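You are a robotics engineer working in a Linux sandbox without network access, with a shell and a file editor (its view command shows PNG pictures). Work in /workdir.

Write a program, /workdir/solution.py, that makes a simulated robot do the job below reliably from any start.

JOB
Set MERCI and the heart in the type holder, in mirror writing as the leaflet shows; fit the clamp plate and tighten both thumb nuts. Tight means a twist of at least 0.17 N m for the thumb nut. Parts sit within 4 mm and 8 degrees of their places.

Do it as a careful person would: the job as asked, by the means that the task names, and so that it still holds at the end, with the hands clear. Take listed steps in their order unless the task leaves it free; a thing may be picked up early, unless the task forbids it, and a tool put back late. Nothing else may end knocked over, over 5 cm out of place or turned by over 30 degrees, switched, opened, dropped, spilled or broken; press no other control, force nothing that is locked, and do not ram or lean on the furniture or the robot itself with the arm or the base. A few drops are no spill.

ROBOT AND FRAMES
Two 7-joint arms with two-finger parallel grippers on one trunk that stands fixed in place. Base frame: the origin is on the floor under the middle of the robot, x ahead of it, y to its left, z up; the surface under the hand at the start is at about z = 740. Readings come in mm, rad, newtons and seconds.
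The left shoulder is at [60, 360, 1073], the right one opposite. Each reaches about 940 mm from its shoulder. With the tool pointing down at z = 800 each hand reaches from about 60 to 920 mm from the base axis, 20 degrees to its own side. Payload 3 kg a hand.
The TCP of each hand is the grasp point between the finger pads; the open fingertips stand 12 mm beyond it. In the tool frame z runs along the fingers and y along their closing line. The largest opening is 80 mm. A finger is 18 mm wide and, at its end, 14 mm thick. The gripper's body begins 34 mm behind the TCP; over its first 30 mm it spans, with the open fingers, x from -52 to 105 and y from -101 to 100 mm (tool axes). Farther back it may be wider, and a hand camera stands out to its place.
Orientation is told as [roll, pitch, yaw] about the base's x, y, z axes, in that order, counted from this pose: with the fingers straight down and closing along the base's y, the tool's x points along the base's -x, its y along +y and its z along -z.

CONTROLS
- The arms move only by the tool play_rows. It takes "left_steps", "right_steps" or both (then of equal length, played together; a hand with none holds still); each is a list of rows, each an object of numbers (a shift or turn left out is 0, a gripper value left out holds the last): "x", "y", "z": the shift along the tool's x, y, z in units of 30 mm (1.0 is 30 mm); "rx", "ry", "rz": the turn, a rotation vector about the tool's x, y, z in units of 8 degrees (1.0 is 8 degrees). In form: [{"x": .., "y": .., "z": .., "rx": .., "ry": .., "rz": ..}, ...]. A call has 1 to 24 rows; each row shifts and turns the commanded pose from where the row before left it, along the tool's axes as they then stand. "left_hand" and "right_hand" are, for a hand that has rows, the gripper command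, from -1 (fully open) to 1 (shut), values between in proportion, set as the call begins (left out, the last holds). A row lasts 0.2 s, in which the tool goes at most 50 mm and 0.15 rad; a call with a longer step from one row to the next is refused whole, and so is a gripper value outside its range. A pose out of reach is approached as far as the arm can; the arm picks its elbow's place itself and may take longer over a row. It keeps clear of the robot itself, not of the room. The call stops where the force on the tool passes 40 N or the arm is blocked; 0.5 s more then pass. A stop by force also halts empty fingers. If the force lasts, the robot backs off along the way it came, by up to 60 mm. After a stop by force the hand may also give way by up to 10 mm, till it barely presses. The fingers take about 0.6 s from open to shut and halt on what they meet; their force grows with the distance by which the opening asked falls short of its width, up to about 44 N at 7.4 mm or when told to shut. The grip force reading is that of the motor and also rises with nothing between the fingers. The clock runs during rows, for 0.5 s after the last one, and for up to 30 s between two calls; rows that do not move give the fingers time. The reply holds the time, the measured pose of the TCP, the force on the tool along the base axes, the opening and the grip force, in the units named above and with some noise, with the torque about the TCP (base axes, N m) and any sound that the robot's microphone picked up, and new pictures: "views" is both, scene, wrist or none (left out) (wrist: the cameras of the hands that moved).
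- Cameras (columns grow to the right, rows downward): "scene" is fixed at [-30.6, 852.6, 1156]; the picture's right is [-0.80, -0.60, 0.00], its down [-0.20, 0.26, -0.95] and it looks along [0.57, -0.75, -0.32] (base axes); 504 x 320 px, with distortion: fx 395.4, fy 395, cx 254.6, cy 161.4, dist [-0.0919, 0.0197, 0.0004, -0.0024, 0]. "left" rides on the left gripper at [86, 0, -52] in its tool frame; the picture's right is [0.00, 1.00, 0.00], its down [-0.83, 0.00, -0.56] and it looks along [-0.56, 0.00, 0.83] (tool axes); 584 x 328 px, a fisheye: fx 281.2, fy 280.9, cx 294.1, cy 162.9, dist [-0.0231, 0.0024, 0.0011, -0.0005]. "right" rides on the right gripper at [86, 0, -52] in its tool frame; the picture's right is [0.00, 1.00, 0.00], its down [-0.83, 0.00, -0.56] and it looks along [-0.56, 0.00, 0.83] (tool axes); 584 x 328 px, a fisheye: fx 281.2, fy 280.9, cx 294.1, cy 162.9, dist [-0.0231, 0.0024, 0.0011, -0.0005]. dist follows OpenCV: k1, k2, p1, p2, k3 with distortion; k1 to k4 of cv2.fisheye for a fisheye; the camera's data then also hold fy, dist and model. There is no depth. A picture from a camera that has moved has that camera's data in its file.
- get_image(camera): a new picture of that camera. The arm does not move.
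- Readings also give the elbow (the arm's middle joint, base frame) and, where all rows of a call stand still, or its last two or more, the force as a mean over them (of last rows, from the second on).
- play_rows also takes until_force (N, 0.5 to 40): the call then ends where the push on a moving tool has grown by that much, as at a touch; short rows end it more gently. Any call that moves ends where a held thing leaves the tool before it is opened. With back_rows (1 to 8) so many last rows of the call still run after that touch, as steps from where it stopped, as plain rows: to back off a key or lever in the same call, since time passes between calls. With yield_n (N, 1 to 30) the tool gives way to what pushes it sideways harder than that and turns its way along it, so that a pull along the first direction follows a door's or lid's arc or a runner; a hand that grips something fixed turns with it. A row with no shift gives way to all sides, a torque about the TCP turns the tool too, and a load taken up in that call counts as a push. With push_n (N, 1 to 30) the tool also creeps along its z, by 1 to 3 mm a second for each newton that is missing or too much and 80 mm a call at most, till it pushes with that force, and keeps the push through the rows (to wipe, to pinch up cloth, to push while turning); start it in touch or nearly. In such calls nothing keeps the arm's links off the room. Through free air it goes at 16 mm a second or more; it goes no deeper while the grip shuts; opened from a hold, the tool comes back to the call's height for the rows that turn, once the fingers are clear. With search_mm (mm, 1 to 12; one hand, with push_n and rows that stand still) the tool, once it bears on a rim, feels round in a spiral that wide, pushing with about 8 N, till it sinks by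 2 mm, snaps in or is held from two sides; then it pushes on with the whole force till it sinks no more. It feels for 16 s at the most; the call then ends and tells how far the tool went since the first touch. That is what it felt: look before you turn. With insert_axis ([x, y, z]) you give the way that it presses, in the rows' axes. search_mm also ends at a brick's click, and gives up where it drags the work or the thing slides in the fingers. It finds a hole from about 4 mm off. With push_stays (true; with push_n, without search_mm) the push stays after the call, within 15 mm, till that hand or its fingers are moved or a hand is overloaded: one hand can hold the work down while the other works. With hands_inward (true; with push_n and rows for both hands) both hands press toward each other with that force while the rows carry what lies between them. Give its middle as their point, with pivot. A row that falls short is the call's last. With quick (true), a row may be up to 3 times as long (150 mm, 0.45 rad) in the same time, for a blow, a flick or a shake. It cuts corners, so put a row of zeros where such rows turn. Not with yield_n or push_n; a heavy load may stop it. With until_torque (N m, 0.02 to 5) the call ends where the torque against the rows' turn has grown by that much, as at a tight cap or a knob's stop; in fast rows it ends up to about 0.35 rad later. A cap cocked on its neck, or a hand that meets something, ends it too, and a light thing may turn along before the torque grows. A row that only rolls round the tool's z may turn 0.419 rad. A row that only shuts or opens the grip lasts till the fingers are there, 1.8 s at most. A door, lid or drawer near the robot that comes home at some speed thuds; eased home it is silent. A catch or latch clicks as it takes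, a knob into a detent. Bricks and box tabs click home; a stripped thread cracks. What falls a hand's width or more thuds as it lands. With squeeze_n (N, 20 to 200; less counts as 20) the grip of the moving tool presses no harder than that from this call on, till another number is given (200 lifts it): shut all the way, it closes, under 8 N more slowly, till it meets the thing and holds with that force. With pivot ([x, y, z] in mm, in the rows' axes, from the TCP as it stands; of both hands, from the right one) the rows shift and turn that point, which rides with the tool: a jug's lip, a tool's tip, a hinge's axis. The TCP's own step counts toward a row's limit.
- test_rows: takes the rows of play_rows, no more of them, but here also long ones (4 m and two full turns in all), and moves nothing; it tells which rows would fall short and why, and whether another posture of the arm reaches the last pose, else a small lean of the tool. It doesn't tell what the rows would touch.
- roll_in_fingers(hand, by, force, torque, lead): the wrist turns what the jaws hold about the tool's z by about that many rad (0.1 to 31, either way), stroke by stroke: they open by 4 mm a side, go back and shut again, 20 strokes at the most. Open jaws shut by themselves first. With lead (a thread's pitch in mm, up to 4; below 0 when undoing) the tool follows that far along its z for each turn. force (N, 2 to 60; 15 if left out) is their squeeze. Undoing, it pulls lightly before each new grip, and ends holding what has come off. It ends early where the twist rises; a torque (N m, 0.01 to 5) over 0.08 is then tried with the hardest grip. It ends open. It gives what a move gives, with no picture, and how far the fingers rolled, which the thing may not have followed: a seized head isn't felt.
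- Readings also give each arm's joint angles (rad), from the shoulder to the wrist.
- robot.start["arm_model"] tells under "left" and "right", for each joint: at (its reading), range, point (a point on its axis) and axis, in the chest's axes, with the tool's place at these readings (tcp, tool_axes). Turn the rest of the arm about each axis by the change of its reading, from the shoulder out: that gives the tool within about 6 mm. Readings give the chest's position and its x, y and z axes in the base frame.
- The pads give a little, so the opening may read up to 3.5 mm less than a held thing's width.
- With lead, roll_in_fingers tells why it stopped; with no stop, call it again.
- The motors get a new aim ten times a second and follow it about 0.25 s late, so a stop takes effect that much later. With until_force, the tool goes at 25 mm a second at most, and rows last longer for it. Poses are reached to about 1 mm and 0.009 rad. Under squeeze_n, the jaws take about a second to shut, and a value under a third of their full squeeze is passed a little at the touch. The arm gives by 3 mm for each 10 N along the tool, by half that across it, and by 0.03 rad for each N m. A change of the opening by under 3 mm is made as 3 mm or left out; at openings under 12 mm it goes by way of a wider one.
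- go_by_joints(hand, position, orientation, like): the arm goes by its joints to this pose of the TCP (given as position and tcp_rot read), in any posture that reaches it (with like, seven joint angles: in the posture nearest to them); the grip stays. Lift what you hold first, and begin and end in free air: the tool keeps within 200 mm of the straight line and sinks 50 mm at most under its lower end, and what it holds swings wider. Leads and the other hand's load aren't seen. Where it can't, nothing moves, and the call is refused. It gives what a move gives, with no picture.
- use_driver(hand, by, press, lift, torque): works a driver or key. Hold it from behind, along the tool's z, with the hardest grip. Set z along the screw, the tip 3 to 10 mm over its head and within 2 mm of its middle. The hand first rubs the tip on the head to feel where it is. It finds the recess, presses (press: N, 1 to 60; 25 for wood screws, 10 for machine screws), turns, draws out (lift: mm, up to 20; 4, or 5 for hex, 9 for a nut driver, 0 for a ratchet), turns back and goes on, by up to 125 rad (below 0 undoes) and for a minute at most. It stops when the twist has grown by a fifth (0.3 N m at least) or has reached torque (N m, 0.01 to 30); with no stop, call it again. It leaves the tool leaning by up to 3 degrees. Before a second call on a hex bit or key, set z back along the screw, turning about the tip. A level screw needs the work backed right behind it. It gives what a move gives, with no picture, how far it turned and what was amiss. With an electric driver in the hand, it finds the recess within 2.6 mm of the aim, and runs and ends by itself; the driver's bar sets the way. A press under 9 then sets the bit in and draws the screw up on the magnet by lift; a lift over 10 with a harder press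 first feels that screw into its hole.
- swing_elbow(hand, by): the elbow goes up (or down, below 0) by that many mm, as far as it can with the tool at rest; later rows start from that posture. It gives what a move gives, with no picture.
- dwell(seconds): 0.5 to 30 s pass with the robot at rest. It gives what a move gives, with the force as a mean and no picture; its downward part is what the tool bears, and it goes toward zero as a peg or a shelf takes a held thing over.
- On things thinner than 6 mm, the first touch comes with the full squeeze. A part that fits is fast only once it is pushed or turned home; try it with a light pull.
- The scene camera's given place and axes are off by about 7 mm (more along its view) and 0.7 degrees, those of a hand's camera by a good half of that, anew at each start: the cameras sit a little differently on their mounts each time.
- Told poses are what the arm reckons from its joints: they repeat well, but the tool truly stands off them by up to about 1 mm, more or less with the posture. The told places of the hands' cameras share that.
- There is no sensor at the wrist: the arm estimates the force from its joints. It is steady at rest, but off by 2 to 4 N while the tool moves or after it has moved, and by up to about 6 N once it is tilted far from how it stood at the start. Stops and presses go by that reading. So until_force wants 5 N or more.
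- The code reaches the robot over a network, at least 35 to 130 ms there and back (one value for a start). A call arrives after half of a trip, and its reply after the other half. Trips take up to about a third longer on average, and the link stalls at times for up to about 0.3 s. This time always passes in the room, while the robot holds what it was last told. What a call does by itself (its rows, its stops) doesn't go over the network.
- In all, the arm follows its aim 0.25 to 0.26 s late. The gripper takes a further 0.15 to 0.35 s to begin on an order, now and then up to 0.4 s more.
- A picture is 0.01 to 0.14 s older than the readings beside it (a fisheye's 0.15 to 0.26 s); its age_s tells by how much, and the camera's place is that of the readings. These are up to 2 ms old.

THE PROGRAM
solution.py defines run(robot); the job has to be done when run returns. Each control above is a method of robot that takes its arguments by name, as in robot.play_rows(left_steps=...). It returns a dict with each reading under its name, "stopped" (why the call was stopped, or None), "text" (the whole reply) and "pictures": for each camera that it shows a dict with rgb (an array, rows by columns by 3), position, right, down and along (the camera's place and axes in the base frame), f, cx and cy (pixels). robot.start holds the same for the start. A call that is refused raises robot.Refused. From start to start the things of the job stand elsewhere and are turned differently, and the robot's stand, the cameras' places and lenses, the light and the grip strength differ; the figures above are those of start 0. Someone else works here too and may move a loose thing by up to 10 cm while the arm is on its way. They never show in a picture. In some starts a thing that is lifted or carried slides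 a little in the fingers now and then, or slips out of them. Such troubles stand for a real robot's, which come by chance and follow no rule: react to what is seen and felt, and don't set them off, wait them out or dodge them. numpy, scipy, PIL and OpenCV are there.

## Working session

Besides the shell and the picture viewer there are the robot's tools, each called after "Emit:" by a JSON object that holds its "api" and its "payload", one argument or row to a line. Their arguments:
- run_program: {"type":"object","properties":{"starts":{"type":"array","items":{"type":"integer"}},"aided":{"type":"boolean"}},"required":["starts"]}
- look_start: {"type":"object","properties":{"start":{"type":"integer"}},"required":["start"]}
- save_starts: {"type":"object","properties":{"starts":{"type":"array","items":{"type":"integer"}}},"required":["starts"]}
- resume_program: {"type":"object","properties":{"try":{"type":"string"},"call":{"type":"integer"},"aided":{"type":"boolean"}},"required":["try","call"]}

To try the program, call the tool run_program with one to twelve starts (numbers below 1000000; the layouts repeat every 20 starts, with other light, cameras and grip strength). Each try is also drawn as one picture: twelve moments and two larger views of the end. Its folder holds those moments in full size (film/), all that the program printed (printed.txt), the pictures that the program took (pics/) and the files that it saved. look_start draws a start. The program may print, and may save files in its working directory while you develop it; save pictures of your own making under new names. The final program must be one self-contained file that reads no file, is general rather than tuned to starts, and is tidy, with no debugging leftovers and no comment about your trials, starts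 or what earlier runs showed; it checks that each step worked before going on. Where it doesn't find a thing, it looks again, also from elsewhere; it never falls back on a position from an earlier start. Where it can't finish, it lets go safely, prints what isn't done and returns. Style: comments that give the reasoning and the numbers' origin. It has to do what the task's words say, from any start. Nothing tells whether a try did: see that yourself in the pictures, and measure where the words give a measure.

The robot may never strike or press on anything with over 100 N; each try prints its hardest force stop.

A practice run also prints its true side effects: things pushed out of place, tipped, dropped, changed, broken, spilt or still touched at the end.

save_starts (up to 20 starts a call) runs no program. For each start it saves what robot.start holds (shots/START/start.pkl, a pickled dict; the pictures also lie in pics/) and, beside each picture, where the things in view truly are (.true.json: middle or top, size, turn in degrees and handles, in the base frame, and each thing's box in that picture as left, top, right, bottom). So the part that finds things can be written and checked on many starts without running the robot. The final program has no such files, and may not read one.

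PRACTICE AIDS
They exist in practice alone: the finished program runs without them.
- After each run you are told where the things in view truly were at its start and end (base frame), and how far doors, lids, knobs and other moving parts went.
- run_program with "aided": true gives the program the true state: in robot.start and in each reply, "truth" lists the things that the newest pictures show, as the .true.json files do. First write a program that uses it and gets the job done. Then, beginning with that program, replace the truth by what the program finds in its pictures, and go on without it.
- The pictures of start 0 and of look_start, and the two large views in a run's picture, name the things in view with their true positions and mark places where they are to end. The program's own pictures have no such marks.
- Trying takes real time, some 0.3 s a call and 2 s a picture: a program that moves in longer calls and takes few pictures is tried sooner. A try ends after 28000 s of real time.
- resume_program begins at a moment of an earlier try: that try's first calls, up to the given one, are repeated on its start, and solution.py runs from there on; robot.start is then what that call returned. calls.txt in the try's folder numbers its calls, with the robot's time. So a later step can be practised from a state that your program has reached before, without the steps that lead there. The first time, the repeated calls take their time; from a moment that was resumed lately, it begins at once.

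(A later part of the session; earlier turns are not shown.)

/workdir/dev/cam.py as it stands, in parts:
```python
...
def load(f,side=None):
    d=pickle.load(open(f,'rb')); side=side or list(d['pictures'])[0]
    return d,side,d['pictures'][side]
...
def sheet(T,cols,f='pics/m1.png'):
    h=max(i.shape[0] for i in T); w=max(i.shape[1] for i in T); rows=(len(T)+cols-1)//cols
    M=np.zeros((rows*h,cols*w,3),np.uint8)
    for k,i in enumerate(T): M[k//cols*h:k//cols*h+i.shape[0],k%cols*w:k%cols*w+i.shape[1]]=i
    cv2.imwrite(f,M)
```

```bash
cd /workdir; grep -v "^right to\|^left to" runs/005_start1/printed.txt | cut -c1-420; grep -A1 "^touch" runs/005_start1/printed.txt | grep " to " | cut -c1-110
```

```text
[326, 371, 768] 0.09 {'stopped': None, 'text': 'every row is in reach', 'every row is in reach': '', 'pictures': {}}
[261, 300, 768] 0.16 every row is in reach
[283, 258, 768] 0.09 every row is in reach
[300, 360, 850] 0.15 left hand would fall short: row 1 (row 1: joint 4 at its end (1 is at the shoulder); short by 25.0 mm and 0.0 rad; another posture of the arm reaches the last pose)
[357, 431, 768] 0.09 every row is in reach
[240, 360, 768] 0.14 left hand would fall short: row 1 (row 1: the arm would meet the robot's body; short by 28.0 mm and 0.0 rad; no clear posture reaches the last pose from here; it does with the tool turned by [0.0, 0.262, 0.0] rad about the base axes)
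[790, 149, 768] 0.09 every row is in reach
[637, -200, 790] 0.25 left hand would fall short: row 1 (row 1: the arm would meet the other arm; short by 172.0 mm and 0.0 rad; no clear posture reaches the last pose from here; it does with the tool turned by [0.0, -0.524, 0.0] rad about the base axes)
[700, -200, 860] 0.26 left hand would fall short: row 1 (row 1: the arm would meet the other arm; short by 195.0 mm and 0.0 rad; no clear posture reaches the last pose from here)
stopped stopped in row 6 (right hand): the force on the tool changed by as much as was asked; the commanded pose now lies on the row's line, as far along as the tool got
touch from [ 480. -180.  765.] -> [480.0, -179.4, 758.3] [-1.2, -0.7, -1.1] [0.02, -0.1, -0.01] stopped in row 6 (right hand): the force on the tool changed by as much as was asked; the commanded pose now lies on the row's line, as far along as the tool got 7.1 [("right joints allow a turn about the tool's z of", [2.443, -4.887]), ('stopped in row 6 (right hand)', "the force on the tool changed by as much as was aske
rim
stopped stopped in row 7 (right hand): the force on the tool changed by as much as was asked; the commanded pose now lies on the row's line, as far along as the tool got
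touch from [550.06035894 -39.5696966  780.        ] -> [550.1, -40.6, 771.7] [0.0, 0.7, -2.5] [-0.19, 0.08, 0.0] stopped in row 7 (right hand): the force on the tool changed by as much as was asked; the commanded pose now lies on the row's line, as far along as the tool got 14.5 [("right joints allow a turn about the tool's z of", [3.84, -3.142]), ('stopped in row 7 (right hand)', "the force on the tool changed by as
floor
stopped stopped in row 11 (right hand): the force on the tool changed by as much as was asked; the commanded pose now lies on the row's line, as far along as the tool got
touch from [553.70697067 -60.25065942 780.        ] -> [553.5, -60.3, 764.4] [-0.5, -0.6, -0.9] [0.0, -0.01, 0.06] stopped in row 11 (right hand): the force on the tool changed by as much as was asked; the commanded pose now lies on the row's line, as far along as the tool got 19.7 [("right joints allow a turn about the tool's z of", [3.84, -3.142]), ('stopped in row 11 (right hand)', "the force on the tool changed b
stud
stopped stopped in row 7 (right hand): the force on the tool changed by as much as was asked; the commanded pose now lies on the row's line, as far along as the tool got
touch from [485.75523571 -72.23238368 797.        ] -> [485.7, -72.1, 787.2] [0.1, -2.3, -0.2] [0.2, -0.04, 0.04] stopped in row 7 (right hand): the force on the tool changed by as much as was asked; the commanded pose now lies on the row's line, as far along as the tool got 26.7 [("right joints allow a turn about the tool's z of", [2.443, -4.887]), ('stopped in row 7 (right hand)', "the force on the tool changed by 
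nut
stopped stopped in row 7 (right hand): the force on the tool changed by as much as was asked; the commanded pose now lies on the row's line, as far along as the tool got
touch from [ 408. -244.  772.] -> [407.9, -243.6, 763.2] [-0.2, -1.9, -0.9] [0.1, 0.0, -0.02] stopped in row 7 (right hand): the force on the tool changed by as much as was asked; the commanded pose now lies on the row's line, as far along as the tool got 32.0 [("right joints allow a turn about the tool's z of", [2.618, -4.887]), ('stopped in row 7 (right hand)', "the force on the tool changed by as much as was asked
plate
stopped stopped in row 6 (right hand): the force on the tool changed by as much as was asked; the commanded pose now lies on the row's line, as far along as the tool got
touch from [ 606.69745483 -308.66724337  780.        ] -> [606.3, -308.8, 771.3] [0.4, -2.6, -1.2] [0.19, 0.08, -0.06] stopped in row 6 (right hand): the force on the tool changed by as much as was asked; the commanded pose now lies on the row's line, as far along as the tool got 38.9 [("right joints allow a turn about the tool's z of", [2.967, -4.189]), ('stopped in row 6 (right hand)', "the force on the tool change
pitch 50
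stopped stopped in row 20 (right hand): the force on the tool changed by as much as was asked; the commanded pose now lies on the row's line, as far along as the tool got
touch from [ 450. -400.  790.] -> [450.2, -399.9, 754.5] [-0.2, -4.0, -1.4] [0.07, 0.26, -0.31] stopped in row 20 (right hand): the force on the tool changed by as much as was asked; the commanded pose now lies on the row's line, as far along as the tool got 50.5 [("right joints allow a turn about the tool's z of", [2.967, -4.363]), ('stopped in row 20 (right hand)', "the force on the tool changed by as much as was a
pitch 60
stopped stopped in row 16 (right hand): the force on the tool changed by as much as was asked; the commanded pose now lies on the row's line, as far along as the tool got
touch from [ 450. -400.  790.] -> [449.3, -399.9, 762.4] [-0.1, -1.9, -0.5] [-0.14, -0.03, -0.14] stopped in row 16 (right hand): the force on the tool changed by as much as was asked; the commanded pose now lies on the row's line, as far along as the tool got 57.5 [("right joints allow a turn about the tool's z of", [2.967, -4.363]), ('stopped in row 16 (right hand)', "the force on the tool changed by as much as was
pitch 70
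stopped stopped in row 11 (right hand): the force on the tool changed by as much as was asked; the commanded pose now lies on the row's line, as far along as the tool got
touch from [ 450. -400.  790.] -> [450.3, -400.8, 773.3] [-0.6, -4.9, -0.7] [-0.05, 0.08, -0.36] stopped in row 11 (right hand): the force on the tool changed by as much as was asked; the commanded pose now lies on the row's line, as far along as the tool got 63.8 [("right joints allow a turn about the tool's z of", [2.967, -4.363]), ('stopped in row 11 (right hand)', "the force on the tool changed by as much as was 
pitch -35
stopped stopped in row 20 (right hand): the force on the tool changed by as much as was asked; the commanded pose now lies on the row's line, as far along as the tool got
touch from [ 450. -400.  790.] -> [450.0, -399.4, 755.3] [-3.1, 0.5, 0.2] [0.0, -0.19, -0.01] stopped in row 20 (right hand): the force on the tool changed by as much as was asked; the commanded pose now lies on the row's line, as far along as the tool got 75.7 [("right joints allow a turn about the tool's z of", [4.712, -2.443]), ('stopped in row 20 (right hand)', "the force on the tool changed by as much as was ask
pitch -45
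right hand out of reach, approached as far as the arm can row 9 (row 9: joint 5 at its end (1 is at the shoulder); short by 3.0 mm and 0.0 rad)
touch from [ 450. -400.  790.] -> [450.3, -400.3, 775.1] [-1.3, -0.4, -0.3] [-0.04, 0.05, 0.12] None 81.3 [('right hand out of reach, approached as far as the arm can', 'row 9 (row 9: joint 5 at its end (1 is at the shoulder); short by 3.0 mm and 0.0 rad)'), ("right joints allow a turn about the tool's z of", [4.189, -1.92])]
stopped stopped in row 8 (left hand): the force on the tool changed by as much as was asked; the commanded pose now lies on the row's line, as far along as the tool got
touch from [600. 400. 765.] -> [599.8, 400.3, 752.3] [1.4, -0.2, 1.5] [-0.03, 0.36, -0.08] stopped in row 8 (left hand): the force on the tool changed by as much as was asked; the commanded pose now lies on the row's line, as far along as the tool got 87.8 [("left joints allow a turn about the tool's z of", [4.363, -2.793]), ('stopped in row 8 (left hand)', "the force on the tool changed by as much as was asked; the 
stopped stopped in row 7 (left hand): the force on the tool changed by as much as was asked; the commanded pose now lies on the row's line, as far along as the tool got
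touch from [465. 426. 790.] -> [465.1, 425.8, 781.3] [1.0, 0.0, -0.2] [0.0, 0.15, 0.09] stopped in row 7 (left hand): the force on the tool changed by as much as was asked; the commanded pose now lies on the row's line, as far along as the tool got 93.5 [("left joints allow a turn about the tool's z of", [3.665, -3.665]), ('stopped in row 7 (left hand)', "the force on the tool changed by as much as was asked; the com
right to [ 480. -180.  800.] err [ 0.2 -0.6 -0.9] [ 0.11 -0.11 -0.17] t 7.9 F [-1.3, -0.2, -1.2] q [0.286, 0.3
right to [550.1 -39.6 810. ] err [-0.6  0.5 -0.6] [ 0.15 -0.21 -0.08] t 15.3 F [0.6, -1.3, -1.9] q [0.133, 0.5
right to [553.7 -60.3 810. ] err [-0.3  0.5 -0.2] [ 0.15 -0.21 -0.08] t 20.7 F [1.1, -1.2, -0.5] q [0.094, 0.5
right to [485.8 -72.2 810. ] err [-0.5  0.2 -0.5] [0.11 0.02 0.03] t 27.5 F [0.6, -0.6, -1.5] q [0.421, 0.391,
right to [ 408. -244.  810.] err [ 0.7 -0.3 -0.3] [0.   0.   0.23] t 33.8 F [-0.8, -1.3, -2.1] q [0.195, 0.127
right to [ 606.7 -308.7  810. ] err [-0.7 -0.3 -0.5] [ 0.14 -0.09 -0.11] t 39.7 F [-0.1, -2.7, -1.9] q [-0.003
right to [ 450. -400.  850.] err [-0.3  0.  -0.2] [-0.07 -0.21 -0.03] t 51.7 F [-0.3, -4.5, -3.7] q [-0.091, 0
right to [ 450. -400.  850.] err [-0.2 -0.3  0.4] [ 0.09 -0.13  0.02] t 58.7 F [0.2, -7.3, -1.7] q [-0.082, 0.
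right to [ 450. -400.  850.] err [-0.6  0.4 -0.4] [-0.1  -0.27 -0.13] t 64.8 F [0.1, -2.0, -2.2] q [-0.07, 0.6
right to [ 450. -400.  850.] err [-0.2 -0.2 -0.4] [ 0.14 -0.01  0.27] t 76.9 F [-3.7, -0.5, -1.8] q [1.578, 0.
right to [ 450. -400.  850.] err [ 0.5 -0.2 -0.5] [ 0.08  0.19 -0.03] t 82.3 F [-1.0, -0.9, -2.4] q [1.641, 0.
left to [600. 400. 810.] err [-0.5  0.  -0.5] [ 0.17 -0.   -0.17] t 88.8 F [0.7, -0.5, -1.8] q [-0.091, 0.438,
left to [465. 426. 820.] err [-0.4  0.2 -1.2] [-0.09  0.07  0.01] t 94.2 F [0.2, -0.2, -0.9] q [-0.333, 0.169,
```

```bash
cd /workdir; mkdir -p src; cat > src/10_geometry.py <<'E'
import itertools

import cv2
import numpy as np
from scipy.spatial.transform import Rotation

# Lengths are in mm and angles in degrees, unless a name or a comment says otherwise.
TABLE = 740.0
UP = np.array([0.0, 0.0, 1.0])


class Trouble(Exception):
    """A step did not work out; the caller may look again and retry."""


# ----------------------------------------------------------------------------- frames and boxes

def frame(position=(0, 0, 0), yaw=0.0, pitch=0.0, roll=0.0):
    """4 x 4 pose: turned about x, then y, then z, then shifted."""
    pose = np.eye(4)
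    pose[:3, :3] = Rotation.from_euler("xyz", [roll, pitch, yaw], degrees=True).as_matrix()
    pose[:3, 3] = position
    return pose


def nudge(step):
    """The small motion given by a shift and a rotation vector (rad)."""
    pose = np.eye(4)
    pose[:3, :3] = cv2.Rodrigues(np.array(step[3:6], float))[0]
    pose[:3, 3] = step[:3]
    return pose


def inverse(pose):
    back = np.eye(4)
    back[:3, :3] = pose[:3, :3].T
    back[:3, 3] = -pose[:3, 3] @ pose[:3, :3]
    return back


def apply(pose, points):
    return np.asarray(points, float) @ pose[:3, :3].T + pose[:3, 3]


def unit(v):
    return v / (np.linalg.norm(v, axis=-1, keepdims=True) + 1e-12)


def wrap(angle, period=360.0):
    return (angle + period / 2) % period - period / 2


def yaw_of(pose):
    return np.degrees(np.arctan2(pose[1, 0], pose[0, 0]))


def tilt_of(pose):
    return np.degrees(np.arccos(np.clip(pose[2, 2], -1, 1)))


def turn_between(a, b):
    return np.degrees(np.arccos(np.clip((np.sum(a[:3, :3] * b[:3, :3]) - 1) / 2, -1, 1)))


def apart(a, b):
    """Distance over the table between two poses."""
    return np.hypot(*(a[:2, 3] - b[:2, 3]))


FINGERS_DOWN = np.diag([-1.0, 1.0, -1.0, 1.0])


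def tool_frame(way):
    """Pose of a waypoint (x, y, z, yaw, pitch, roll). A positive pitch lifts the camera's side."""
    return frame(way[:3], *way[3:]) @ FINGERS_DOWN


def waypoint(pose, near_yaw=0.0):
    """The reverse of tool_frame. The yaw counts on past half a turn, as the wrist joint does."""
    roll, pitch, yaw = Rotation.from_matrix((pose @ FINGERS_DOWN)[:3, :3]).as_euler("xyz", degrees=True)
    return np.r_[pose[:3, 3], near_yaw + wrap(yaw - near_yaw), pitch, roll]


class Box:
    """A box given by its extents along the axes of a pose."""

    def __init__(self, x, y, z, pose=None):
        self.low, self.high = np.array([x, y, z], float).T
        self.pose = np.eye(4) if pose is None else pose
        self.half = (self.high - self.low) / 2
        self.centre = apply(self.pose, (self.high + self.low) / 2)

    def at(self, pose, grown=0.0):
        return Box(*np.c_[self.low - grown, self.high + grown], pose @ self.pose)

    def corners(self):
        return apply(self.pose, list(itertools.product(*np.c_[self.low, self.high])))

    def surface(self, spacing):
        ticks = [np.linspace(a, b, int(np.ceil((b - a) / spacing)) + 1) for a, b in zip(self.low, self.high)]
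        points = np.stack(np.meshgrid(*ticks), -1).reshape(-1, 3)
        return apply(self.pose, points[((points == self.low) | (points == self.high)).any(1)])

    def distance(self, points):
        """Signed distance of points from the box, negative inside."""
        out = np.abs((points - self.centre) @ self.pose[:3, :3]) - self.half
        return np.linalg.norm(np.maximum(out, 0), axis=-1) + np.minimum(out.max(-1), 0)

    def hides(self, eye, points):
        """Whether the box stands between the eye and each point."""
        start = (eye - self.centre) @ self.pose[:3, :3]
        along = (points - eye) @ self.pose[:3, :3] + 1e-9
        a, b = (-self.half - start) / along, (self.half - start) / along
        enter, leave = np.minimum(a, b).max(-1), np.maximum(a, b).min(-1)
        return (enter < leave) & (leave > 0) & (enter < 1)

E
cat > src/40_arm.py <<'E'

# ----------------------------------------------------------------------------- the arms

# The hand in tool axes, from its description and from its outline in the other hand's camera.
FINGERTIP = 12.0
HAND_BODY = [
    Box((-24, 24), (-102, 102), (-155, -34)),
    Box((-52, -30), (-16, 16), (-80, -44)),                                     # housing opposite the camera
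    Box((-13, 13), (-14, 14), (-13, 13), frame((92, 0, -64), pitch=-34)),       # camera
    Box((26, 80), (-6, 6), (-98, -66)),                                         # its stalk
]
HAND_POINTS = np.vstack([box.surface(12) for box in HAND_BODY])


def finger_boxes(gap):
    """Both fingers at an opening: 14.5 mm thick at the tip, spreading to 27 mm at the root."""
    boxes = []
    for half_width, inner, outer, z in ((9, 0, 14.5, (-8, FINGERTIP)), (10, 8, 20, (-16, -8)), (11, 8, 27, (-34, -16))):
        for side in (-1, 1):
            boxes.append(Box((-half_width, half_width), sorted(side * (gap / 2 + np.array([inner, outer]))), z))
    return boxes


def hand_points(gap, load=()):
    """Points on the hand, its fingers and the boxes (in tool axes) that it carries."""
    return np.vstack([HAND_POINTS] + [box.surface(4.5) for box in finger_boxes(gap)]
                     + [box.surface(8) for box in load])


def between(a, b, shift, turn):
    """Waypoints from just after a up to b, at most shift mm and turn degrees apart."""
    count = max(1, int(np.ceil(max(np.linalg.norm(b[:3] - a[:3]) / shift, np.linalg.norm(b[3:] - a[3:]) / turn))))
    return [a + (b - a) * i / count for i in range(1, count + 1)]


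def along_path(start, path, shift, turn):
    ways = []
    for a, b in zip([start] + list(path), path):
        ways += between(a, b, shift, turn)
    return ways


def rows_through(start, ways):
    """play_rows steps (units of 30 mm and 8 degrees, in tool axes) that lead through waypoints."""
    rows, last = [], tool_frame(start)
    for way in ways:
        pose = tool_frame(way)
        step = inverse(last) @ pose
        turn = Rotation.from_matrix(step[:3, :3]).as_rotvec(degrees=True)
        rows.append(dict(zip(("x", "y", "z", "rx", "ry", "rz"), np.r_[step[:3, 3] / 30, turn / 8].tolist())))
        last = pose
    return rows


def raised(way, by):
    return way + [0, 0, by, 0, 0, 0]


class Arm:
    """One arm: its readings, its motions and its camera."""

    # Link lengths from arm_model: shoulder to elbow, elbow to wrist, wrist to the hand's axis, and on to the TCP.
    UPPER, FOREARM, CRANK, HAND = 326.6, 392.8, 88.0, 207.0
    FOREARM_BEND = np.arctan2(82.5, 384)
    MAX_ROWS = 24

    def __init__(self, robot, side):
        self.robot, self.side, self.reply = robot, side, robot.start
        self.sign = 1 if side == "left" else -1
        model = robot.start["arm_model"][side]
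        self.shoulder = np.array(robot.start["chest position"]) + model["point"][0]
        self.twist_range = np.degrees(model["range"][6])
        self.aim = waypoint(self.pose)
        self.opening = 80.0
        self.load = []
        self.eye = Eye(self.pose, robot.start["pictures"][side])

    def reading(self, name):
        return np.array(self.reply[f"{self.side}_{name}"])

    @property
    def pose(self):
        roll, pitch, yaw = np.degrees(self.reading("tcp_rot"))
        return tool_frame(np.r_[self.reading("position"), yaw, pitch, roll])

    @property
    def where(self):
        return waypoint(self.pose, self.aim[3])

    @property
    def gap(self):
        return float(self.reading("finger_gap"))

    # -- what the arm can reach

    def posture(self, way):
        """Elbow, wrist, wrist bend and last joint's angle with the elbow up, which the arm prefers."""
        pose = tool_frame(way)
        axis = pose[:3, 2]
        head = pose[:3, 3] - self.HAND * axis
        back = (self.shoulder - head) * [1, 1, 0]
        for _ in range(4):
            back = unit(back - (back @ axis) * axis)
            wrist = head + self.CRANK * back
            span = np.linalg.norm(wrist - self.shoulder)
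            out = (wrist - self.shoulder) / span
            over = unit(UP - out[2] * out)
            angle = np.arccos(np.clip((span ** 2 + self.FOREARM ** 2 - self.UPPER ** 2)
                                      / (2 * span * self.FOREARM), -1, 1))
            forearm = np.cos(angle + self.FOREARM_BEND) * out - np.sin(angle + self.FOREARM_BEND) * over
            # The small second term keeps the wrist's hinge defined where hand and forearm line up.
            hinge = np.cross(forearm, axis)
            plane = np.cross(over, out)
            hinge = unit(hinge * np.sign(hinge @ plane) + 0.1 * plane)
            back = np.cross(hinge, axis)
        elbow = wrist - self.FOREARM * (np.cos(angle) * out - np.sin(angle) * over)
        bend = np.degrees(np.arctan2(-forearm @ back, forearm @ axis))
        twist = -np.degrees(np.arctan2(np.cross(back, pose[:3, 0]) @ axis, back @ pose[:3, 0]))
        rough = way[3] - self.bearing(way)
        return elbow, wrist, bend, self.sign * (rough + wrap(twist - rough))

    def bearing(self, way):
        return np.degrees(np.arctan2(way[1] - self.shoulder[1], way[0] - self.shoulder[0]))

    def strain(self, way):
        """0 for an easy pose, over 1 where the elbow would have to swing far out, infinite out of reach."""
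        _, wrist, bend, twist = self.posture(way)
        span = np.linalg.norm(wrist - self.shoulder)
        spare = min(twist - self.twist_range[0], self.twist_range[1] - twist)
        # The elbow is straight at a span of 719 mm and folded to its stop at 213 mm.
        if not 140 < span < 705 or spare < -15 or bend < -30:
            return np.inf
        return max(0, (span - 660) / 60) + max(0, (290 - span) / 70) + max(0, (20 - spare) / 20) \
            + max(0, (15 - bend) / 20)

    def ways_for(self, pose):
        """The waypoints, a whole turn apart, that give a tool pose; the easiest first."""
        way = waypoint(pose)
        ways = [way + [0, 0, 0, turn, 0, 0] for turn in (-360, 0, 360)]
        ways = [(self.strain(w), i, w) for i, w in enumerate(ways) if abs(w[3] - self.bearing(w)) < 260]
        return [w for strain, _, w in sorted(ways) if strain < np.inf]

    def clearance(self, ways, obstacles, points):
        """Least distance of the hand's points, the wrist and the forearm from the obstacles."""
        least = np.inf
        for way in ways:
            pose = tool_frame(way)
            elbow, wrist, _, _ = self.posture(way)
            hand = apply(pose, points)
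            # The links are about 50 mm in radius; 10 mm more allow for another place of the elbow.
            links = np.vstack([apply(pose, [(0, 0, -z) for z in (160, 207, 245)]), np.linspace(wrist, elbow, 6)])
            for box in obstacles:
                least = min(least, box.distance(links).min() - 60)
                if box.distance(way[:3]) < 200:
                    least = min(least, box.distance(hand).min())
            if least < 0:
                break
        return least

    def reaches(self, path):
        """Ask the robot whether it can follow a path from here, clear of itself."""
        rows = rows_through(self.aim, along_path(self.aim, path, 400, 60))
        if len(rows) > self.MAX_ROWS:
            return False
        try:
            return "fall short" not in self.robot.test_rows(**{f"{self.side}_steps": rows})["text"]
        except self.robot.Refused:
            return False

    def route(self, goal, obstacles, start=None):
        """A free path to the goal: up, across and down, by way of one more point if need be."""
        here = start is None
        start = self.aim if here else start
        points = hand_points(self.opening, self.load)
        if self.clearance([goal], obstacles, points) < 0:
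            return None

        def lifted(way, extra):
            # Nothing on the table but the leaflets stands higher than a stamp set in the holder, 41 mm.
            lowest = apply(tool_frame(way), points)[:, 2].min()
            return raised(way, max(0, TABLE + 48 + extra - lowest))

        options = []
        for extra in (0, 70, 160, 290):
            a, b = lifted(start, extra), lifted(goal, extra)
            options.append([a, b])
            for dx, dy in itertools.product((0, -70, 70, -150, 150), (0, -120, 120)):
                via = (a + b) / 2 + [dx, dy, 0, 0, 0, 0]
                options.append([a, via, b])
                options.append([a, np.r_[via[:3], a[3:]], np.r_[via[:3], b[3:]], b])

        def effort(path):
            ways = np.array([start] + path + [goal])
            return np.linalg.norm(np.diff(ways[:, :3], axis=0), axis=1).sum() + 30 * len(path)

        allowed = max(1.0, self.strain(start), self.strain(goal)) + 0.8
        refusals = 0
        for path in sorted(options, key=effort):
            ways = along_path(path[0], path[1:], 30, 12)
            if max(map(self.strain, ways)) > allowed or self.clearance(ways, obstacles, points) < 0:
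                continue
            path = [w for w, before in zip(path + [goal], [start] + path) if np.abs(w - before).max() > 0.01]
            if not here or not path or self.reaches(path):
                return path or [goal]
            refusals += 1
            if refusals == 6:
                break
        return None

    # -- motions

    def play(self, rows, opening=None, **options):
        if opening is not None:
            self.opening = opening
            options[f"{self.side}_hand"] = float(np.clip(1 - opening / 40, -1, 1))
        self.reply = self.robot.play_rows(**{f"{self.side}_steps": rows}, **options)
        return self.reply["stopped"]

    def move(self, path, shift=40.0, opening=None, look=False):
        """Follow waypoints through free air; with look, end at rest and return the camera's view."""
        ways = along_path(self.aim, path, shift, min(8.0, shift / 2))
        # A picture is up to 0.26 s old and the arm 0.25 s late: one more row lets both catch up.
        ways += ways[-1:] * look
        for first in range(0, len(ways), self.MAX_ROWS):
            part = ways[first:first + self.MAX_ROWS]
            last = first + self.MAX_ROWS >= len(ways)
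            stopped = self.play(rows_through(self.aim, part), opening, **({"views": "wrist"} if look and last else {}))
            self.aim = part[-1]
            miss = self.where - self.aim
            if stopped or np.linalg.norm(miss[:3]) > 6 or np.abs(miss[3:]).max() > 3:
                self.aim = self.where
                raise Trouble(f"the {self.side} arm did not get where it was sent ({stopped})")
        # The robot does not tell its commanded pose. Poses scatter evenly about it, so a running
        # mean of the misses keeps the two from drifting apart after stops.
        self.aim = self.aim + 0.25 * miss
        return View(self.eye, self.pose, self.gap, self.reply["pictures"][self.side]) if look else None

    def go(self, goal, obstacles, opening=None, look=False):
        if opening is not None and opening > self.opening:
            self.opening = opening
        path = self.route(goal, obstacles)
        if path is None:
            raise Trouble(f"the {self.side} arm has no free way")
        return self.move(path, 25.0 if self.load else 45.0, opening, look)

    def look(self):
        self.reply = self.robot.get_image(camera=self.side)
        return View(self.eye, self.pose, self.gap, self.reply["pictures"][self.side])

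    def viewpoint(self, target, distance, yaw, pitch):
        """The tool pose at which the camera looks straight at a target from a distance."""
        pose = tool_frame([0, 0, 0, yaw, pitch, 0])
        pose[:3, 3] = target - apply(pose @ self.eye.mount, (0, 0, distance))
        return pose

E
cat > src/tmp_view.py <<'E'
class Eye:
    def __init__(self, tool, picture):
        cam=np.eye(4); cam[:3,:3]=Rotation.from_matrix(np.array([picture[k] for k in ('right','down','along')]).T).as_matrix(); cam[:3,3]=picture['position']
        self.mount=inverse(tool)@cam
class View:
    def __init__(self,eye,tool,gap,picture): pass
E
cat > src/collect.py <<'E'
import pickle
TRUTH={}
def rec(arm,name,extra=None):
    r=arm.reply
    for t in r.get('truth',[]):
        key=t['name']
        if key=='thumb nut' or 'flower' in key or 'bead' in key or 'reel' in key: key+=str(t['centre'])
        TRUTH[key]=t
    LOG.append(dict(name=name,side=arm.side,reply={k:v for k,v in r.items() if k not in('text',)},aim=arm.aim.copy()))
LOG=[]
def run(robot):
    try: work(robot)
    finally:
        pickle.dump(dict(start=robot.start,log=LOG,truth=TRUTH),open('data.pkl','wb'))
def work(robot):
    L,R=Arm(robot,'left'),Arm(robot,'right')
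    print(type(robot.start['truth']))
    rec(L,'start');rec(R,'start')
    for A in (L,R):
        A.move([np.r_[A.aim[:2],1070,0,0,0],np.array([400,A.sign*560,1060,0,0,0.])])
    for A in (L,R):
        s=A.sign
        for i,w in enumerate(([430,s*400,1050,0,34,0],[470,s*400,1060,0,5,0],[470,s*130,1060,0,5,0],[430,s*130,1050,0,34,0])):
            A.move([np.array(w,float)],look=True); rec(A,'survey%d'%i)
        for g in (40,0):
            A.move([A.aim]*6,opening=g,look=True); rec(A,'finger%d'%g)
        A.move([np.array([400,A.sign*560,1060,0,0,0.])],opening=80)
    def tp(t): return frame((*t['centre'][:2],TABLE),t['yaw'])
    obs=[Box((-2000,2000),(-2000,2000),(0,TABLE+45))]
    if 'leaflet' in TRUTH:
        obs.append(Box((-210,210),(0,297),(-130,0),frame((0,-96.5,0),roll=63.2)).at(tp(TRUTH['leaflet']),14))
    else: print('NO LEAFLET'); return
    H=tp(TRUTH['type holder'])@frame((0,-50.7,19.5))
    def visit(A,name,target,dist,yaws,pitches):
        for pitch in pitches:
            for d in (dist,dist+30,dist+70):
                for yaw in yaws:
                    for w in A.ways_for(A.viewpoint(target,d,yaw,pitch)):
                        if A.strain(w)>1.5: continue
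                        p=A.route(w,obs)
                        if p is not None:
                            try: A.move(p,45,look=True)
                            except Trouble as e: print(e); continue
                            rec(A,name); print(name,np.round(w),round(A.strain(w),2),np.round(A.posture(w)[2:]),np.round(np.degrees(A.reading('joint angles'))),len(p)); return True
        print(name,'none')
    for A in (L,R):
        b=A.bearing(H[:3,3])
        for i,(dy,pitch,d) in enumerate(((0,25,230),(85,25,170),(80,0,190),(0,-5,170),(-80,0,190),(-90,30,170),(-170,10,190))):
            visit(A,'holder%d'%i,H[:3,3],d,[b+A.sign*dy+k for k in (0,15,-15,30,-30)],[pitch,pitch-15])
        if A is R:
            P=tp(TRUTH['clamp plate'])@frame((0,0,19)); b=A.bearing(P[:3,3])
            visit(A,'plate0',P[:3,3],200,[b,b+30,b-30],[30,15,0])
            visit(A,'plate1',P[:3,3],180,[yaw_of(P)+8,yaw_of(P)+188],[0,15])
        for k,t in list(TRUTH.items()):
            if (A is L and 'stamp' in k) or (A is R and 'nut' in k):
                c=np.array(t['centre']); c[2]=t['foot_top_z'][1]; b=A.bearing(c)
                visit(A,k+'/top',c,150,[b,b+40,b-40,b+80,b-80],[30,15,0])
                visit(A,k+'/pre',c,130,[t['yaw'],t['yaw']+180,t['yaw']+90,t['yaw']-90],[0,15])
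                if t['tilt']:
                    for dy in (-110,100,-200): visit(A,k+'/x%d'%dy,c,135,[b+A.sign*dy+j for j in (0,20,-20)],[0,15])
        try: A.go(np.array([400,A.sign*560,1060,0,0,0.]),obs)
        except Trouble as e: print(e)
E
cat src/10_geometry.py src/tmp_view.py src/40_arm.py src/collect.py > solution.py
python3 - <<'E'
import pickle,numpy as np,time
exec(open('solution.py').read())
class Rb: start=pickle.load(open('shots/0/start.pkl','rb'))
for s in ('left','right'):
    A=Arm(Rb,s); print(A.posture(A.aim),np.degrees(A.reading('joint angles')),A.reading('elbow'))
t=time.time();print(A.route(np.array([400,-200,800,90,0,0.]),[Box((-2000,2000),(-2000,2000),(0,TABLE))],A.aim),time.time()-t,len(hand_points(30)))
E
```

```text
(array([  12.44140642,  348.043607  , 1395.71219637]), array([ 375.46641591,  439.50164132, 1276.8       ]), np.float64(60.25305234933492), np.float64(-14.255033502065844)) [-1.43812407e+01 -2.33193823e+01  1.71887339e-01  1.43124857e+02
  1.14591559e-01  6.02178643e+01 -1.43239449e+01] [  13.   346.9 1395.9]
(array([ 124.09432581, -315.80814324, 1389.96514362]), array([ 407.51503419, -120.6991957 , 1200.5       ]), np.float64(49.03600243939885), np.float64(34.54381646131469)) [ 3.00802842e+01 -8.02140913e-01  4.52636658e+00  1.31780293e+02
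  1.14591559e-01  4.89878915e+01  3.44920593e+01] [ 124.  -316.1 1390. ]
[array([ 400., -200.,  800.,   90.,    0.,    0.])] 0.010634899139404297 1368
```

Emit:
{"api": "run_program", "payload": {
  "starts": [0,5],
  "aided": true
}}

```text
start 0: the program ran to its end; ended at 217 s after 112 calls; force stops 0; side effects: none; picture: runs/006_start0/film.png
truly, at the start (base frame, mm): type holder middle [425.0, 50.0, 757.0], turned 175.0 degrees; heart stamp middle [608.0, 388.0, 754.0], turned -32.0 degrees; letter i stamp middle [516.0, 157.0, 745.0], turned 161.0 degrees; letter c stamp middle [374.0, 367.0, 748.0], turned -144.0 degrees; letter r stamp middle [326.0, 371.0, 754.0], turned 9.0 degrees; letter e stamp middle [569.0, 151.0, 754.0], turned 7.0 degrees; letter m stamp middle [357.0, 241.0, 754.0], turned -110.0 degrees; clamp plate middle [399.0, -195.0, 756.0], turned -93.0 degrees; thumb nut middle [465.0, -220.0, 746.0], turned -122.0 degrees; thumb nut middle [560.0, 4.0, 746.0], turned -81.0 degrees; clamp rest middle [369.0, -194.0, 747.0], turned -93.0 degrees; leaflet middle [715.0, 33.0, 873.0], turned -85.0 degrees; letter a stamp middle [424.0, 311.0, 760.0], turned -90.0 degrees; small flower middle [368.0, 593.0, 758.0], turned -56.0 degrees; small flower middle [434.0, 627.0, 758.0], turned -22.0 degrees; letter l stamp middle [486.0, 259.0, 760.0], turned -90.0 degrees
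truly, at the end (base frame, mm): type holder middle [425.0, 50.0, 757.0], turned 175.0 degrees; heart stamp middle [608.0, 388.0, 754.0], turned -32.0 degrees; letter i stamp middle [516.0, 157.0, 745.0], turned 161.0 degrees; letter c stamp middle [374.0, 367.0, 748.0], turned -144.0 degrees; letter r stamp middle [326.0, 371.0, 754.0], turned 9.0 degrees; letter e stamp middle [569.0, 151.0, 754.0], turned 7.0 degrees; letter m stamp middle [357.0, 241.0, 754.0], turned -110.0 degrees; clamp plate middle [399.0, -195.0, 756.0], turned -93.0 degrees; thumb nut middle [465.0, -220.0, 746.0], turned -122.0 degrees; thumb nut middle [560.0, 4.0, 746.0], turned -81.0 degrees; small flower middle [368.0, 593.0, 758.0], turned -56.0 degrees; end knob middle [428.0, -587.0, 755.0], turned -90.0 degrees; small bead middle [428.0, -533.0, 754.0], turned -90.0 degrees; small flower middle [434.0, 627.0, 758.0], turned -22.0 degrees; new bead middle [428.0, -641.0, 757.0], turned -90.0 degrees; cracked bead middle [482.0, -587.0, 757.0], turned -90.0 degrees
-200 [ 364.  367.  815. -179.    0.    0.] 1.3 [   8. -180.] [  -6.   -1.    5.  172.    2.    9. -182.] 1
letter r stamp/top [363. 373. 831.   2.  30.  -0.] 0 [52. -0.] [-13.   5.  10. 153.  -1.  52.   1.] 1
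letter r stamp/pre [ 353.  375.  882. -171.    0.    0.] 1.2 [  26. -174.] [  43.  -34.  -61.  172.  -51.   38. -140.] 1
letter e stamp/top [ 561.  115.  831. -102.   30.    0.] 0 [ 52. -45.] [ 67.  35. -35. 118. -12.  46. -58.] 1
letter e stamp/pre [581. 153. 824.   7.   0.   0.] 0 [30. 29.] [ 63.  34. -40. 122.  36.  36.   4.] 2
letter m stamp/top [391. 227. 831. -22.  30.   0.] 0 [55. -0.] [ 69.  17. -45. 143.  14.  56. -11.] 1
letter m stamp/pre [ 353.  229.  824. -110.    0.    0.] 0.93 [ 12. -86.] [ 71.  -2. -49. 170.  -8.  12. -81.] 1
letter a stamp/top [461. 306. 837.  -8.  30.   0.] 0 [60. -0.] [ 56.  25. -48. 133.  20.  63. -16.] 1
letter a stamp/pre [424. 299. 830. -90.   0.   0.] 0.09 [ 16. -80.] [ 53.   4. -41. 161.   9.  16. -87.] 1
letter l stamp/top [522. 250. 837. -13.  30.   0.] 0 [66. -0.] [ 55.  34. -43. 118.  23.  70. -17.] 1
letter l stamp/pre [486. 247. 830. -90.   0.   0.] 0 [ 21. -75.] [ 47.  13. -29. 148.  16.  22. -87.] 1
holder0 [441. 115. 903.  51.  25.   0.] 0 [80. -0.] [47. 37.  5. 88. -3. 81.  2.] 1
holder1 [452.  85. 844. -34.  25.  -0.] 0 [49. 55.] [ 43.  30.   1. 112.  33.  49.  53.] 1
holder2 [410. 111. 864. -29.   0.   0.] 0 [37. 82.] [ 62.  24.  -9. 120.   6.  37.  78.] 1
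holder3 [418.  86. 847.  51.  -5.   0.] 0 [26. -0.] [ 47.  23.   4. 127.  -4.  26.   3.] 1
holder4 [444.  84. 864. 131.   0.   0.] 0 [ 37. -82.] [ 29.  25.  20. 119. -14.  38. -73.] 1
holder5 [402. 123. 841. 141.  30.   0.] 0 [ 50. -53.] [ 53.  31.   9. 112. -45.  53. -48.] 1
holder6 [431. 103. 867. 221.  10.   0.] 0 [  23. -167.] [  18.   27.   32.  124.  -33.   27. -146.] 1
plate0 [ 429. -181.  871.   26.   30.    0.] 0 [65. -0.] [ 25.  13.   1. 133.  -1.  65.   1.] 1
plate1 [ 397. -179.  856.  -85.    0.    0.] 0.71 [ 21. 113.] [ 25.  -1.   3. 160.  -0.  21. 114.] 1
thumb nut[465.0, -220.0, 746.0]/top [ 500. -208.  813.   19.   30.   -0.] 0 [62. -0.] [ 19.  27.   1. 120.  -1.  63.   0.] 1
thumb nut[465.0, -220.0, 746.0]/pre [ 472. -210.  806.   58.    0.    0.] 0 [ 17. -38.] [ 12.  15.   7. 149.  -7.  17. -33.] 1
thumb nut[560.0, 4.0, 746.0]/top [544.  37. 813. 116.  30.   0.] 0 [ 57. -49.] [ 39.  41.   8.  99. -40.  59. -44.] 1
thumb nut[560.0, 4.0, 746.0]/pre [572.   6. 806.   9.   0.   0.] 0 [35. 27.] [ 36.  36.  -0. 109.   0.  36.  26.] 3

start 5: the program ran to its end; ended at 37 s after 16 calls; force stops 0; side effects: none; picture: runs/006_start5/film.png
truly, at the start (base frame, mm): type holder middle [637.0, -139.0, 757.0], turned -3.0 degrees; heart stamp middle [603.0, 193.0, 760.0], turned -64.0 degrees; letter i stamp middle [618.0, 246.0, 754.0], turned 142.0 degrees; letter c stamp middle [790.0, 149.0, 754.0], turned 145.0 degrees; letter r stamp middle [511.0, -88.0, 754.0], turned 77.0 degrees; letter e stamp middle [654.0, 3.0, 757.0], turned -107.0 degrees; letter m stamp middle [480.0, 188.0, 754.0], turned -56.0 degrees; clamp plate middle [706.0, -389.0, 756.0], turned -105.0 degrees; thumb nut middle [544.0, -260.0, 746.0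], turned 38.0 degrees; thumb nut middle [621.0, -449.0, 751.0], turned -80.0 degrees; letter a stamp middle [551.0, 115.0, 760.0], turned -91.0 degrees; letter l stamp middle [613.0, 62.0, 760.0], turned -91.0 degrees; type board middle [582.0, 88.0, 743.0], turned -91.0 degrees; clamp rest middle [677.0, -382.0, 747.0], turned -105.0 degrees; small flower middle [517.0, 393.0, 758.0], turned -56.0 degrees; small flower middle [584.0, 427.0, 758.0], turned -22.0 degrees
truly, at the end (base frame, mm): type holder middle [637.0, -139.0, 757.0], turned -3.0 degrees; heart stamp middle [603.0, 193.0, 760.0], turned -64.0 degrees; letter i stamp middle [618.0, 246.0, 754.0], turned 142.0 degrees; letter c stamp middle [790.0, 149.0, 754.0], turned 145.0 degrees; letter r stamp middle [511.0, -88.0, 754.0], turned 77.0 degrees; letter e stamp middle [654.0, 3.0, 757.0], turned -107.0 degrees; letter m stamp middle [480.0, 188.0, 754.0], turned -56.0 degrees; clamp plate middle [706.0, -389.0, 756.0], turned -105.0 degrees; thumb nut middle [544.0, -260.0, 746.0], turned 38.0 degrees; thumb nut middle [621.0, -449.0, 751.0], turned -80.0 degrees; small flower middle [517.0, 525.0, 758.0], turned -90.0 degrees; small flower middle [517.0, 459.0, 758.0], turned -73.0 degrees; small flower middle [584.0, 492.0, 758.0], turned -39.0 degrees; small peg board middle [550.0, 460.0, 750.0], turned -90.0 degrees; small flower middle [517.0, 393.0, 758.0], turned -56.0 degrees; small bead middle [578.0, -679.0, 754.0], turned -90.0 degrees
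<class 'list'>
NO LEAFLET
```

```bash
cd /workdir; cat runs/006_start0/printed.txt; head -12 runs/007_start5/printed.txt
```

```text
<class 'list'>
holder0 [445.  90. 903. -35.  25.  -0.] 0 [67.  0.] [ 11.  16.  25. 123.  -7.  67.   5.] 1
holder1 [448. 122. 844.  50.  25.   0.] 0 [40. 46.] [  6.  14.  20. 140.  33.  38.  47.] 1
holder2 [414.  85. 865.  45.   0.   0.] 0 [26. 83.] [ 22.   6.  15. 148.  -4.  26.  85.] 1
holder3 [415. 111. 847. -35.  -5.   0.] 0 [15.  0.] [ 12.   7.  21. 153.  -9.  16.   6.] 1
holder4 [ 438.  120.  865. -115.    0.    0.] 0 [ 26. -83.] [ -0.   7.  31. 147.  -8.  27. -77.] 1
holder5 [ 409.   71.  841. -125.   30.    0.] 0 [ 43. -43.] [ 18.  16.  28. 138. -53.  49. -35.] 1
holder6 [ 432.   99.  867. -205.   10.    0.] 0.13 [  12. -165.] [ -12.    8.   43.  152.  -26.   14. -150.] 1
heart stamp/top [645. 390. 831.   3.  30.  -0.] 0 [78. -0.] [-4. 42.  1. 90. -1. 78.  1.] 2
heart stamp/pre [619. 381. 824. -32.   0.   0.] 0 [ 30. -34.] [-10.  25.   7. 125.  -7.  30. -30.] 1
letter i stamp/top [550. 142. 813. -24.  30.   0.] 0 [70. -0.] [ 14.  37.  11. 104.  -6.  70.   5.] 2
letter i stamp/pre [ 504.  161.  806. -199.    0.    0.] 0 [  21. -175.] [ -21.   27.   40.  137.  -40.   27. -146.] 3
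letter i stamp/x-110 [ 509.  150.  811. -134.    0.    0.] 0 [  22. -109.] [ -8.  23.  30. 137. -27.  25. -90.] 1
letter i stamp/x100 [518. 166. 811.  76.   0.   0.] 0 [22. 99.] [ 34.  20. -10. 137.   9.  23.  93.] 1
letter i stamp/x-200 [ 509.  164.  811. -224.    0.    0.] 0.57 [  22. -200.] [ -27.   29.   45.  136.  -43.   30. -171.] 1
letter c stamp/top [411. 368. 817.   1.  30.   0.] 0 [53. -0.] [ -7.  13.   6. 144.  -2.  53.   1.] 1
letter c stamp/pre [ 364.  360.  810. -144.    0.    0.] 1.34 [   7. -144.] [ -14.    1.   13.  172.   -1.    7. -143.] 1
letter c stamp/x-110 [ 371.  358.  815. -109.    0.    0.] 1.19 [   9. -108.] [ -13.    0.   13.  171.   -1.    9. -108.] 1
letter c stamp/x100 [372. 376. 815. 101.   0.   0.] 1.16 [ 9. 98.] [-12.   0.   8. 171.  -3.   9. 100.] 1
letter c stamp/x-200 [ 364.  367.  815. -179.    0.    0.] 1.3 [   8. -180.] [  -6.   -1.    5.  172.    2.    9. -182.] 1
letter r stamp/top [363. 373. 831.   2.  30.  -0.] 0 [52. -0.] [-13.   5.  10. 153.  -1.  52.   1.] 1
letter r stamp/pre [ 353.  375.  882. -171.    0.    0.] 1.2 [  26. -174.] [  43.  -34.  -61.  172.  -51.   38. -140.] 1
letter e stamp/top [ 561.  115.  831. -102.   30.    0.] 0 [ 52. -45.] [ 67.  35. -35. 118. -12.  46. -58.] 1
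letter e stamp/pre [581. 153. 824.   7.   0.   0.] 0 [30. 29.] [ 63.  34. -40. 122.  36.  36.   4.] 2
letter m stamp/top [391. 227. 831. -22.  30.   0.] 0 [55. -0.] [ 69.  17. -45. 143.  14.  56. -11.] 1
letter m stamp/pre [ 353.  229.  824. -110.    0.    0.] 0.93 [ 12. -86.] [ 71.  -2. -49. 170.  -8.  12. -81.] 1
letter a stamp/top [461. 306. 837.  -8.  30.   0.] 0 [60. -0.] [ 56.  25. -48. 133.  20.  63. -16.] 1
letter a stamp/pre [424. 299. 830. -90.   0.   0.] 0.09 [ 16. -80.] [ 53.   4. -41. 161.   9.  16. -87.] 1
letter l stamp/top [522. 250. 837. -13.  30.   0.] 0 [66. -0.] [ 55.  34. -43. 118.  23.  70. -17.] 1
letter l stamp/pre [486. 247. 830. -90.   0.   0.] 0 [ 21. -75.] [ 47.  13. -29. 148.  16.  22. -87.] 1
holder0 [441. 115. 903.  51.  25.   0.] 0 [80. -0.] [47. 37.  5. 88. -3. 81.  2.] 1
holder1 [452.  85. 844. -34.  25.  -0.] 0 [49. 55.] [ 43.  30.   1. 112.  33.  49.  53.] 1
holder2 [410. 111. 864. -29.   0.   0.] 0 [37. 82.] [ 62.  24.  -9. 120.   6.  37.  78.] 1
holder3 [418.  86. 847.  51.  -5.   0.] 0 [26. -0.] [ 47.  23.   4. 127.  -4.  26.   3.] 1
holder4 [444.  84. 864. 131.   0.   0.] 0 [ 37. -82.] [ 29.  25.  20. 119. -14.  38. -73.] 1
holder5 [402. 123. 841. 141.  30.   0.] 0 [ 50. -53.] [ 53.  31.   9. 112. -45.  53. -48.] 1
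holder6 [431. 103. 867. 221.  10.   0.] 0 [  23. -167.] [  18.   27.   32.  124.  -33.   27. -146.] 1
plate0 [ 429. -181.  871.   26.   30.    0.] 0 [65. -0.] [ 25.  13.   1. 133.  -1.  65.   1.] 1
plate1 [ 397. -179.  856.  -85.    0.    0.] 0.71 [ 21. 113.] [ 25.  -1.   3. 160.  -0.  21. 114.] 1
thumb nut[465.0, -220.0, 746.0]/top [ 500. -208.  813.   19.   30.   -0.] 0 [62. -0.] [ 19.  27.   1. 120.  -1.  63.   0.] 1
thumb nut[465.0, -220.0, 746.0]/pre [ 472. -210.  806.   58.    0.    0.] 0 [ 17. -38.] [ 12.  15.   7. 149.  -7.  17. -33.] 1
thumb nut[560.0, 4.0, 746.0]/top [544.  37. 813. 116.  30.   0.] 0 [ 57. -49.] [ 39.  41.   8.  99. -40.  59. -44.] 1
thumb nut[560.0, 4.0, 746.0]/pre [572.   6. 806.   9.   0.   0.] 0 [35. 27.] [ 36.  36.  -0. 109.   0.  36.  26.] 3head: cannot open 'runs/007_start5/printed.txt' for reading: No such file or directory
```

```bash
cd /workdir; ls runs src dev; python3 - <<'E'
import pickle,cv2,numpy as np,sys
sys.path.insert(0,'dev')
from cam import sheet
T=[]
for r in ('006_start0','006_start5'):
    d=pickle.load(open(f'runs/{r}/data.pkl','rb'))
    for e in d['log']:
        if e['name'].startswith('survey') and (r.endswith('5') or e['side']=='left'):
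            im=e['reply']['pictures'][e['side']]['rgb'][:,:,::-1].copy()
            cv2.putText(im,r+e['side']+e['name'],(3,12),0,0.4,(0,0,255),1);T.append(im)
sheet(T,3)
E
```

```text
dev:
ba.py
ba2.py
base.py
cam.py
e1_left.npy
e1_right.npy
ex1.py
ex2.py
ex3.py
layouts.py
mont.py
pm.py
t1.py
t2.py

runs:
002_start1
003_start1
004_start1
005_start1
006_start0
006_start5

src:
10_geometry.py
40_arm.py
collect.py
tmp_view.py
```

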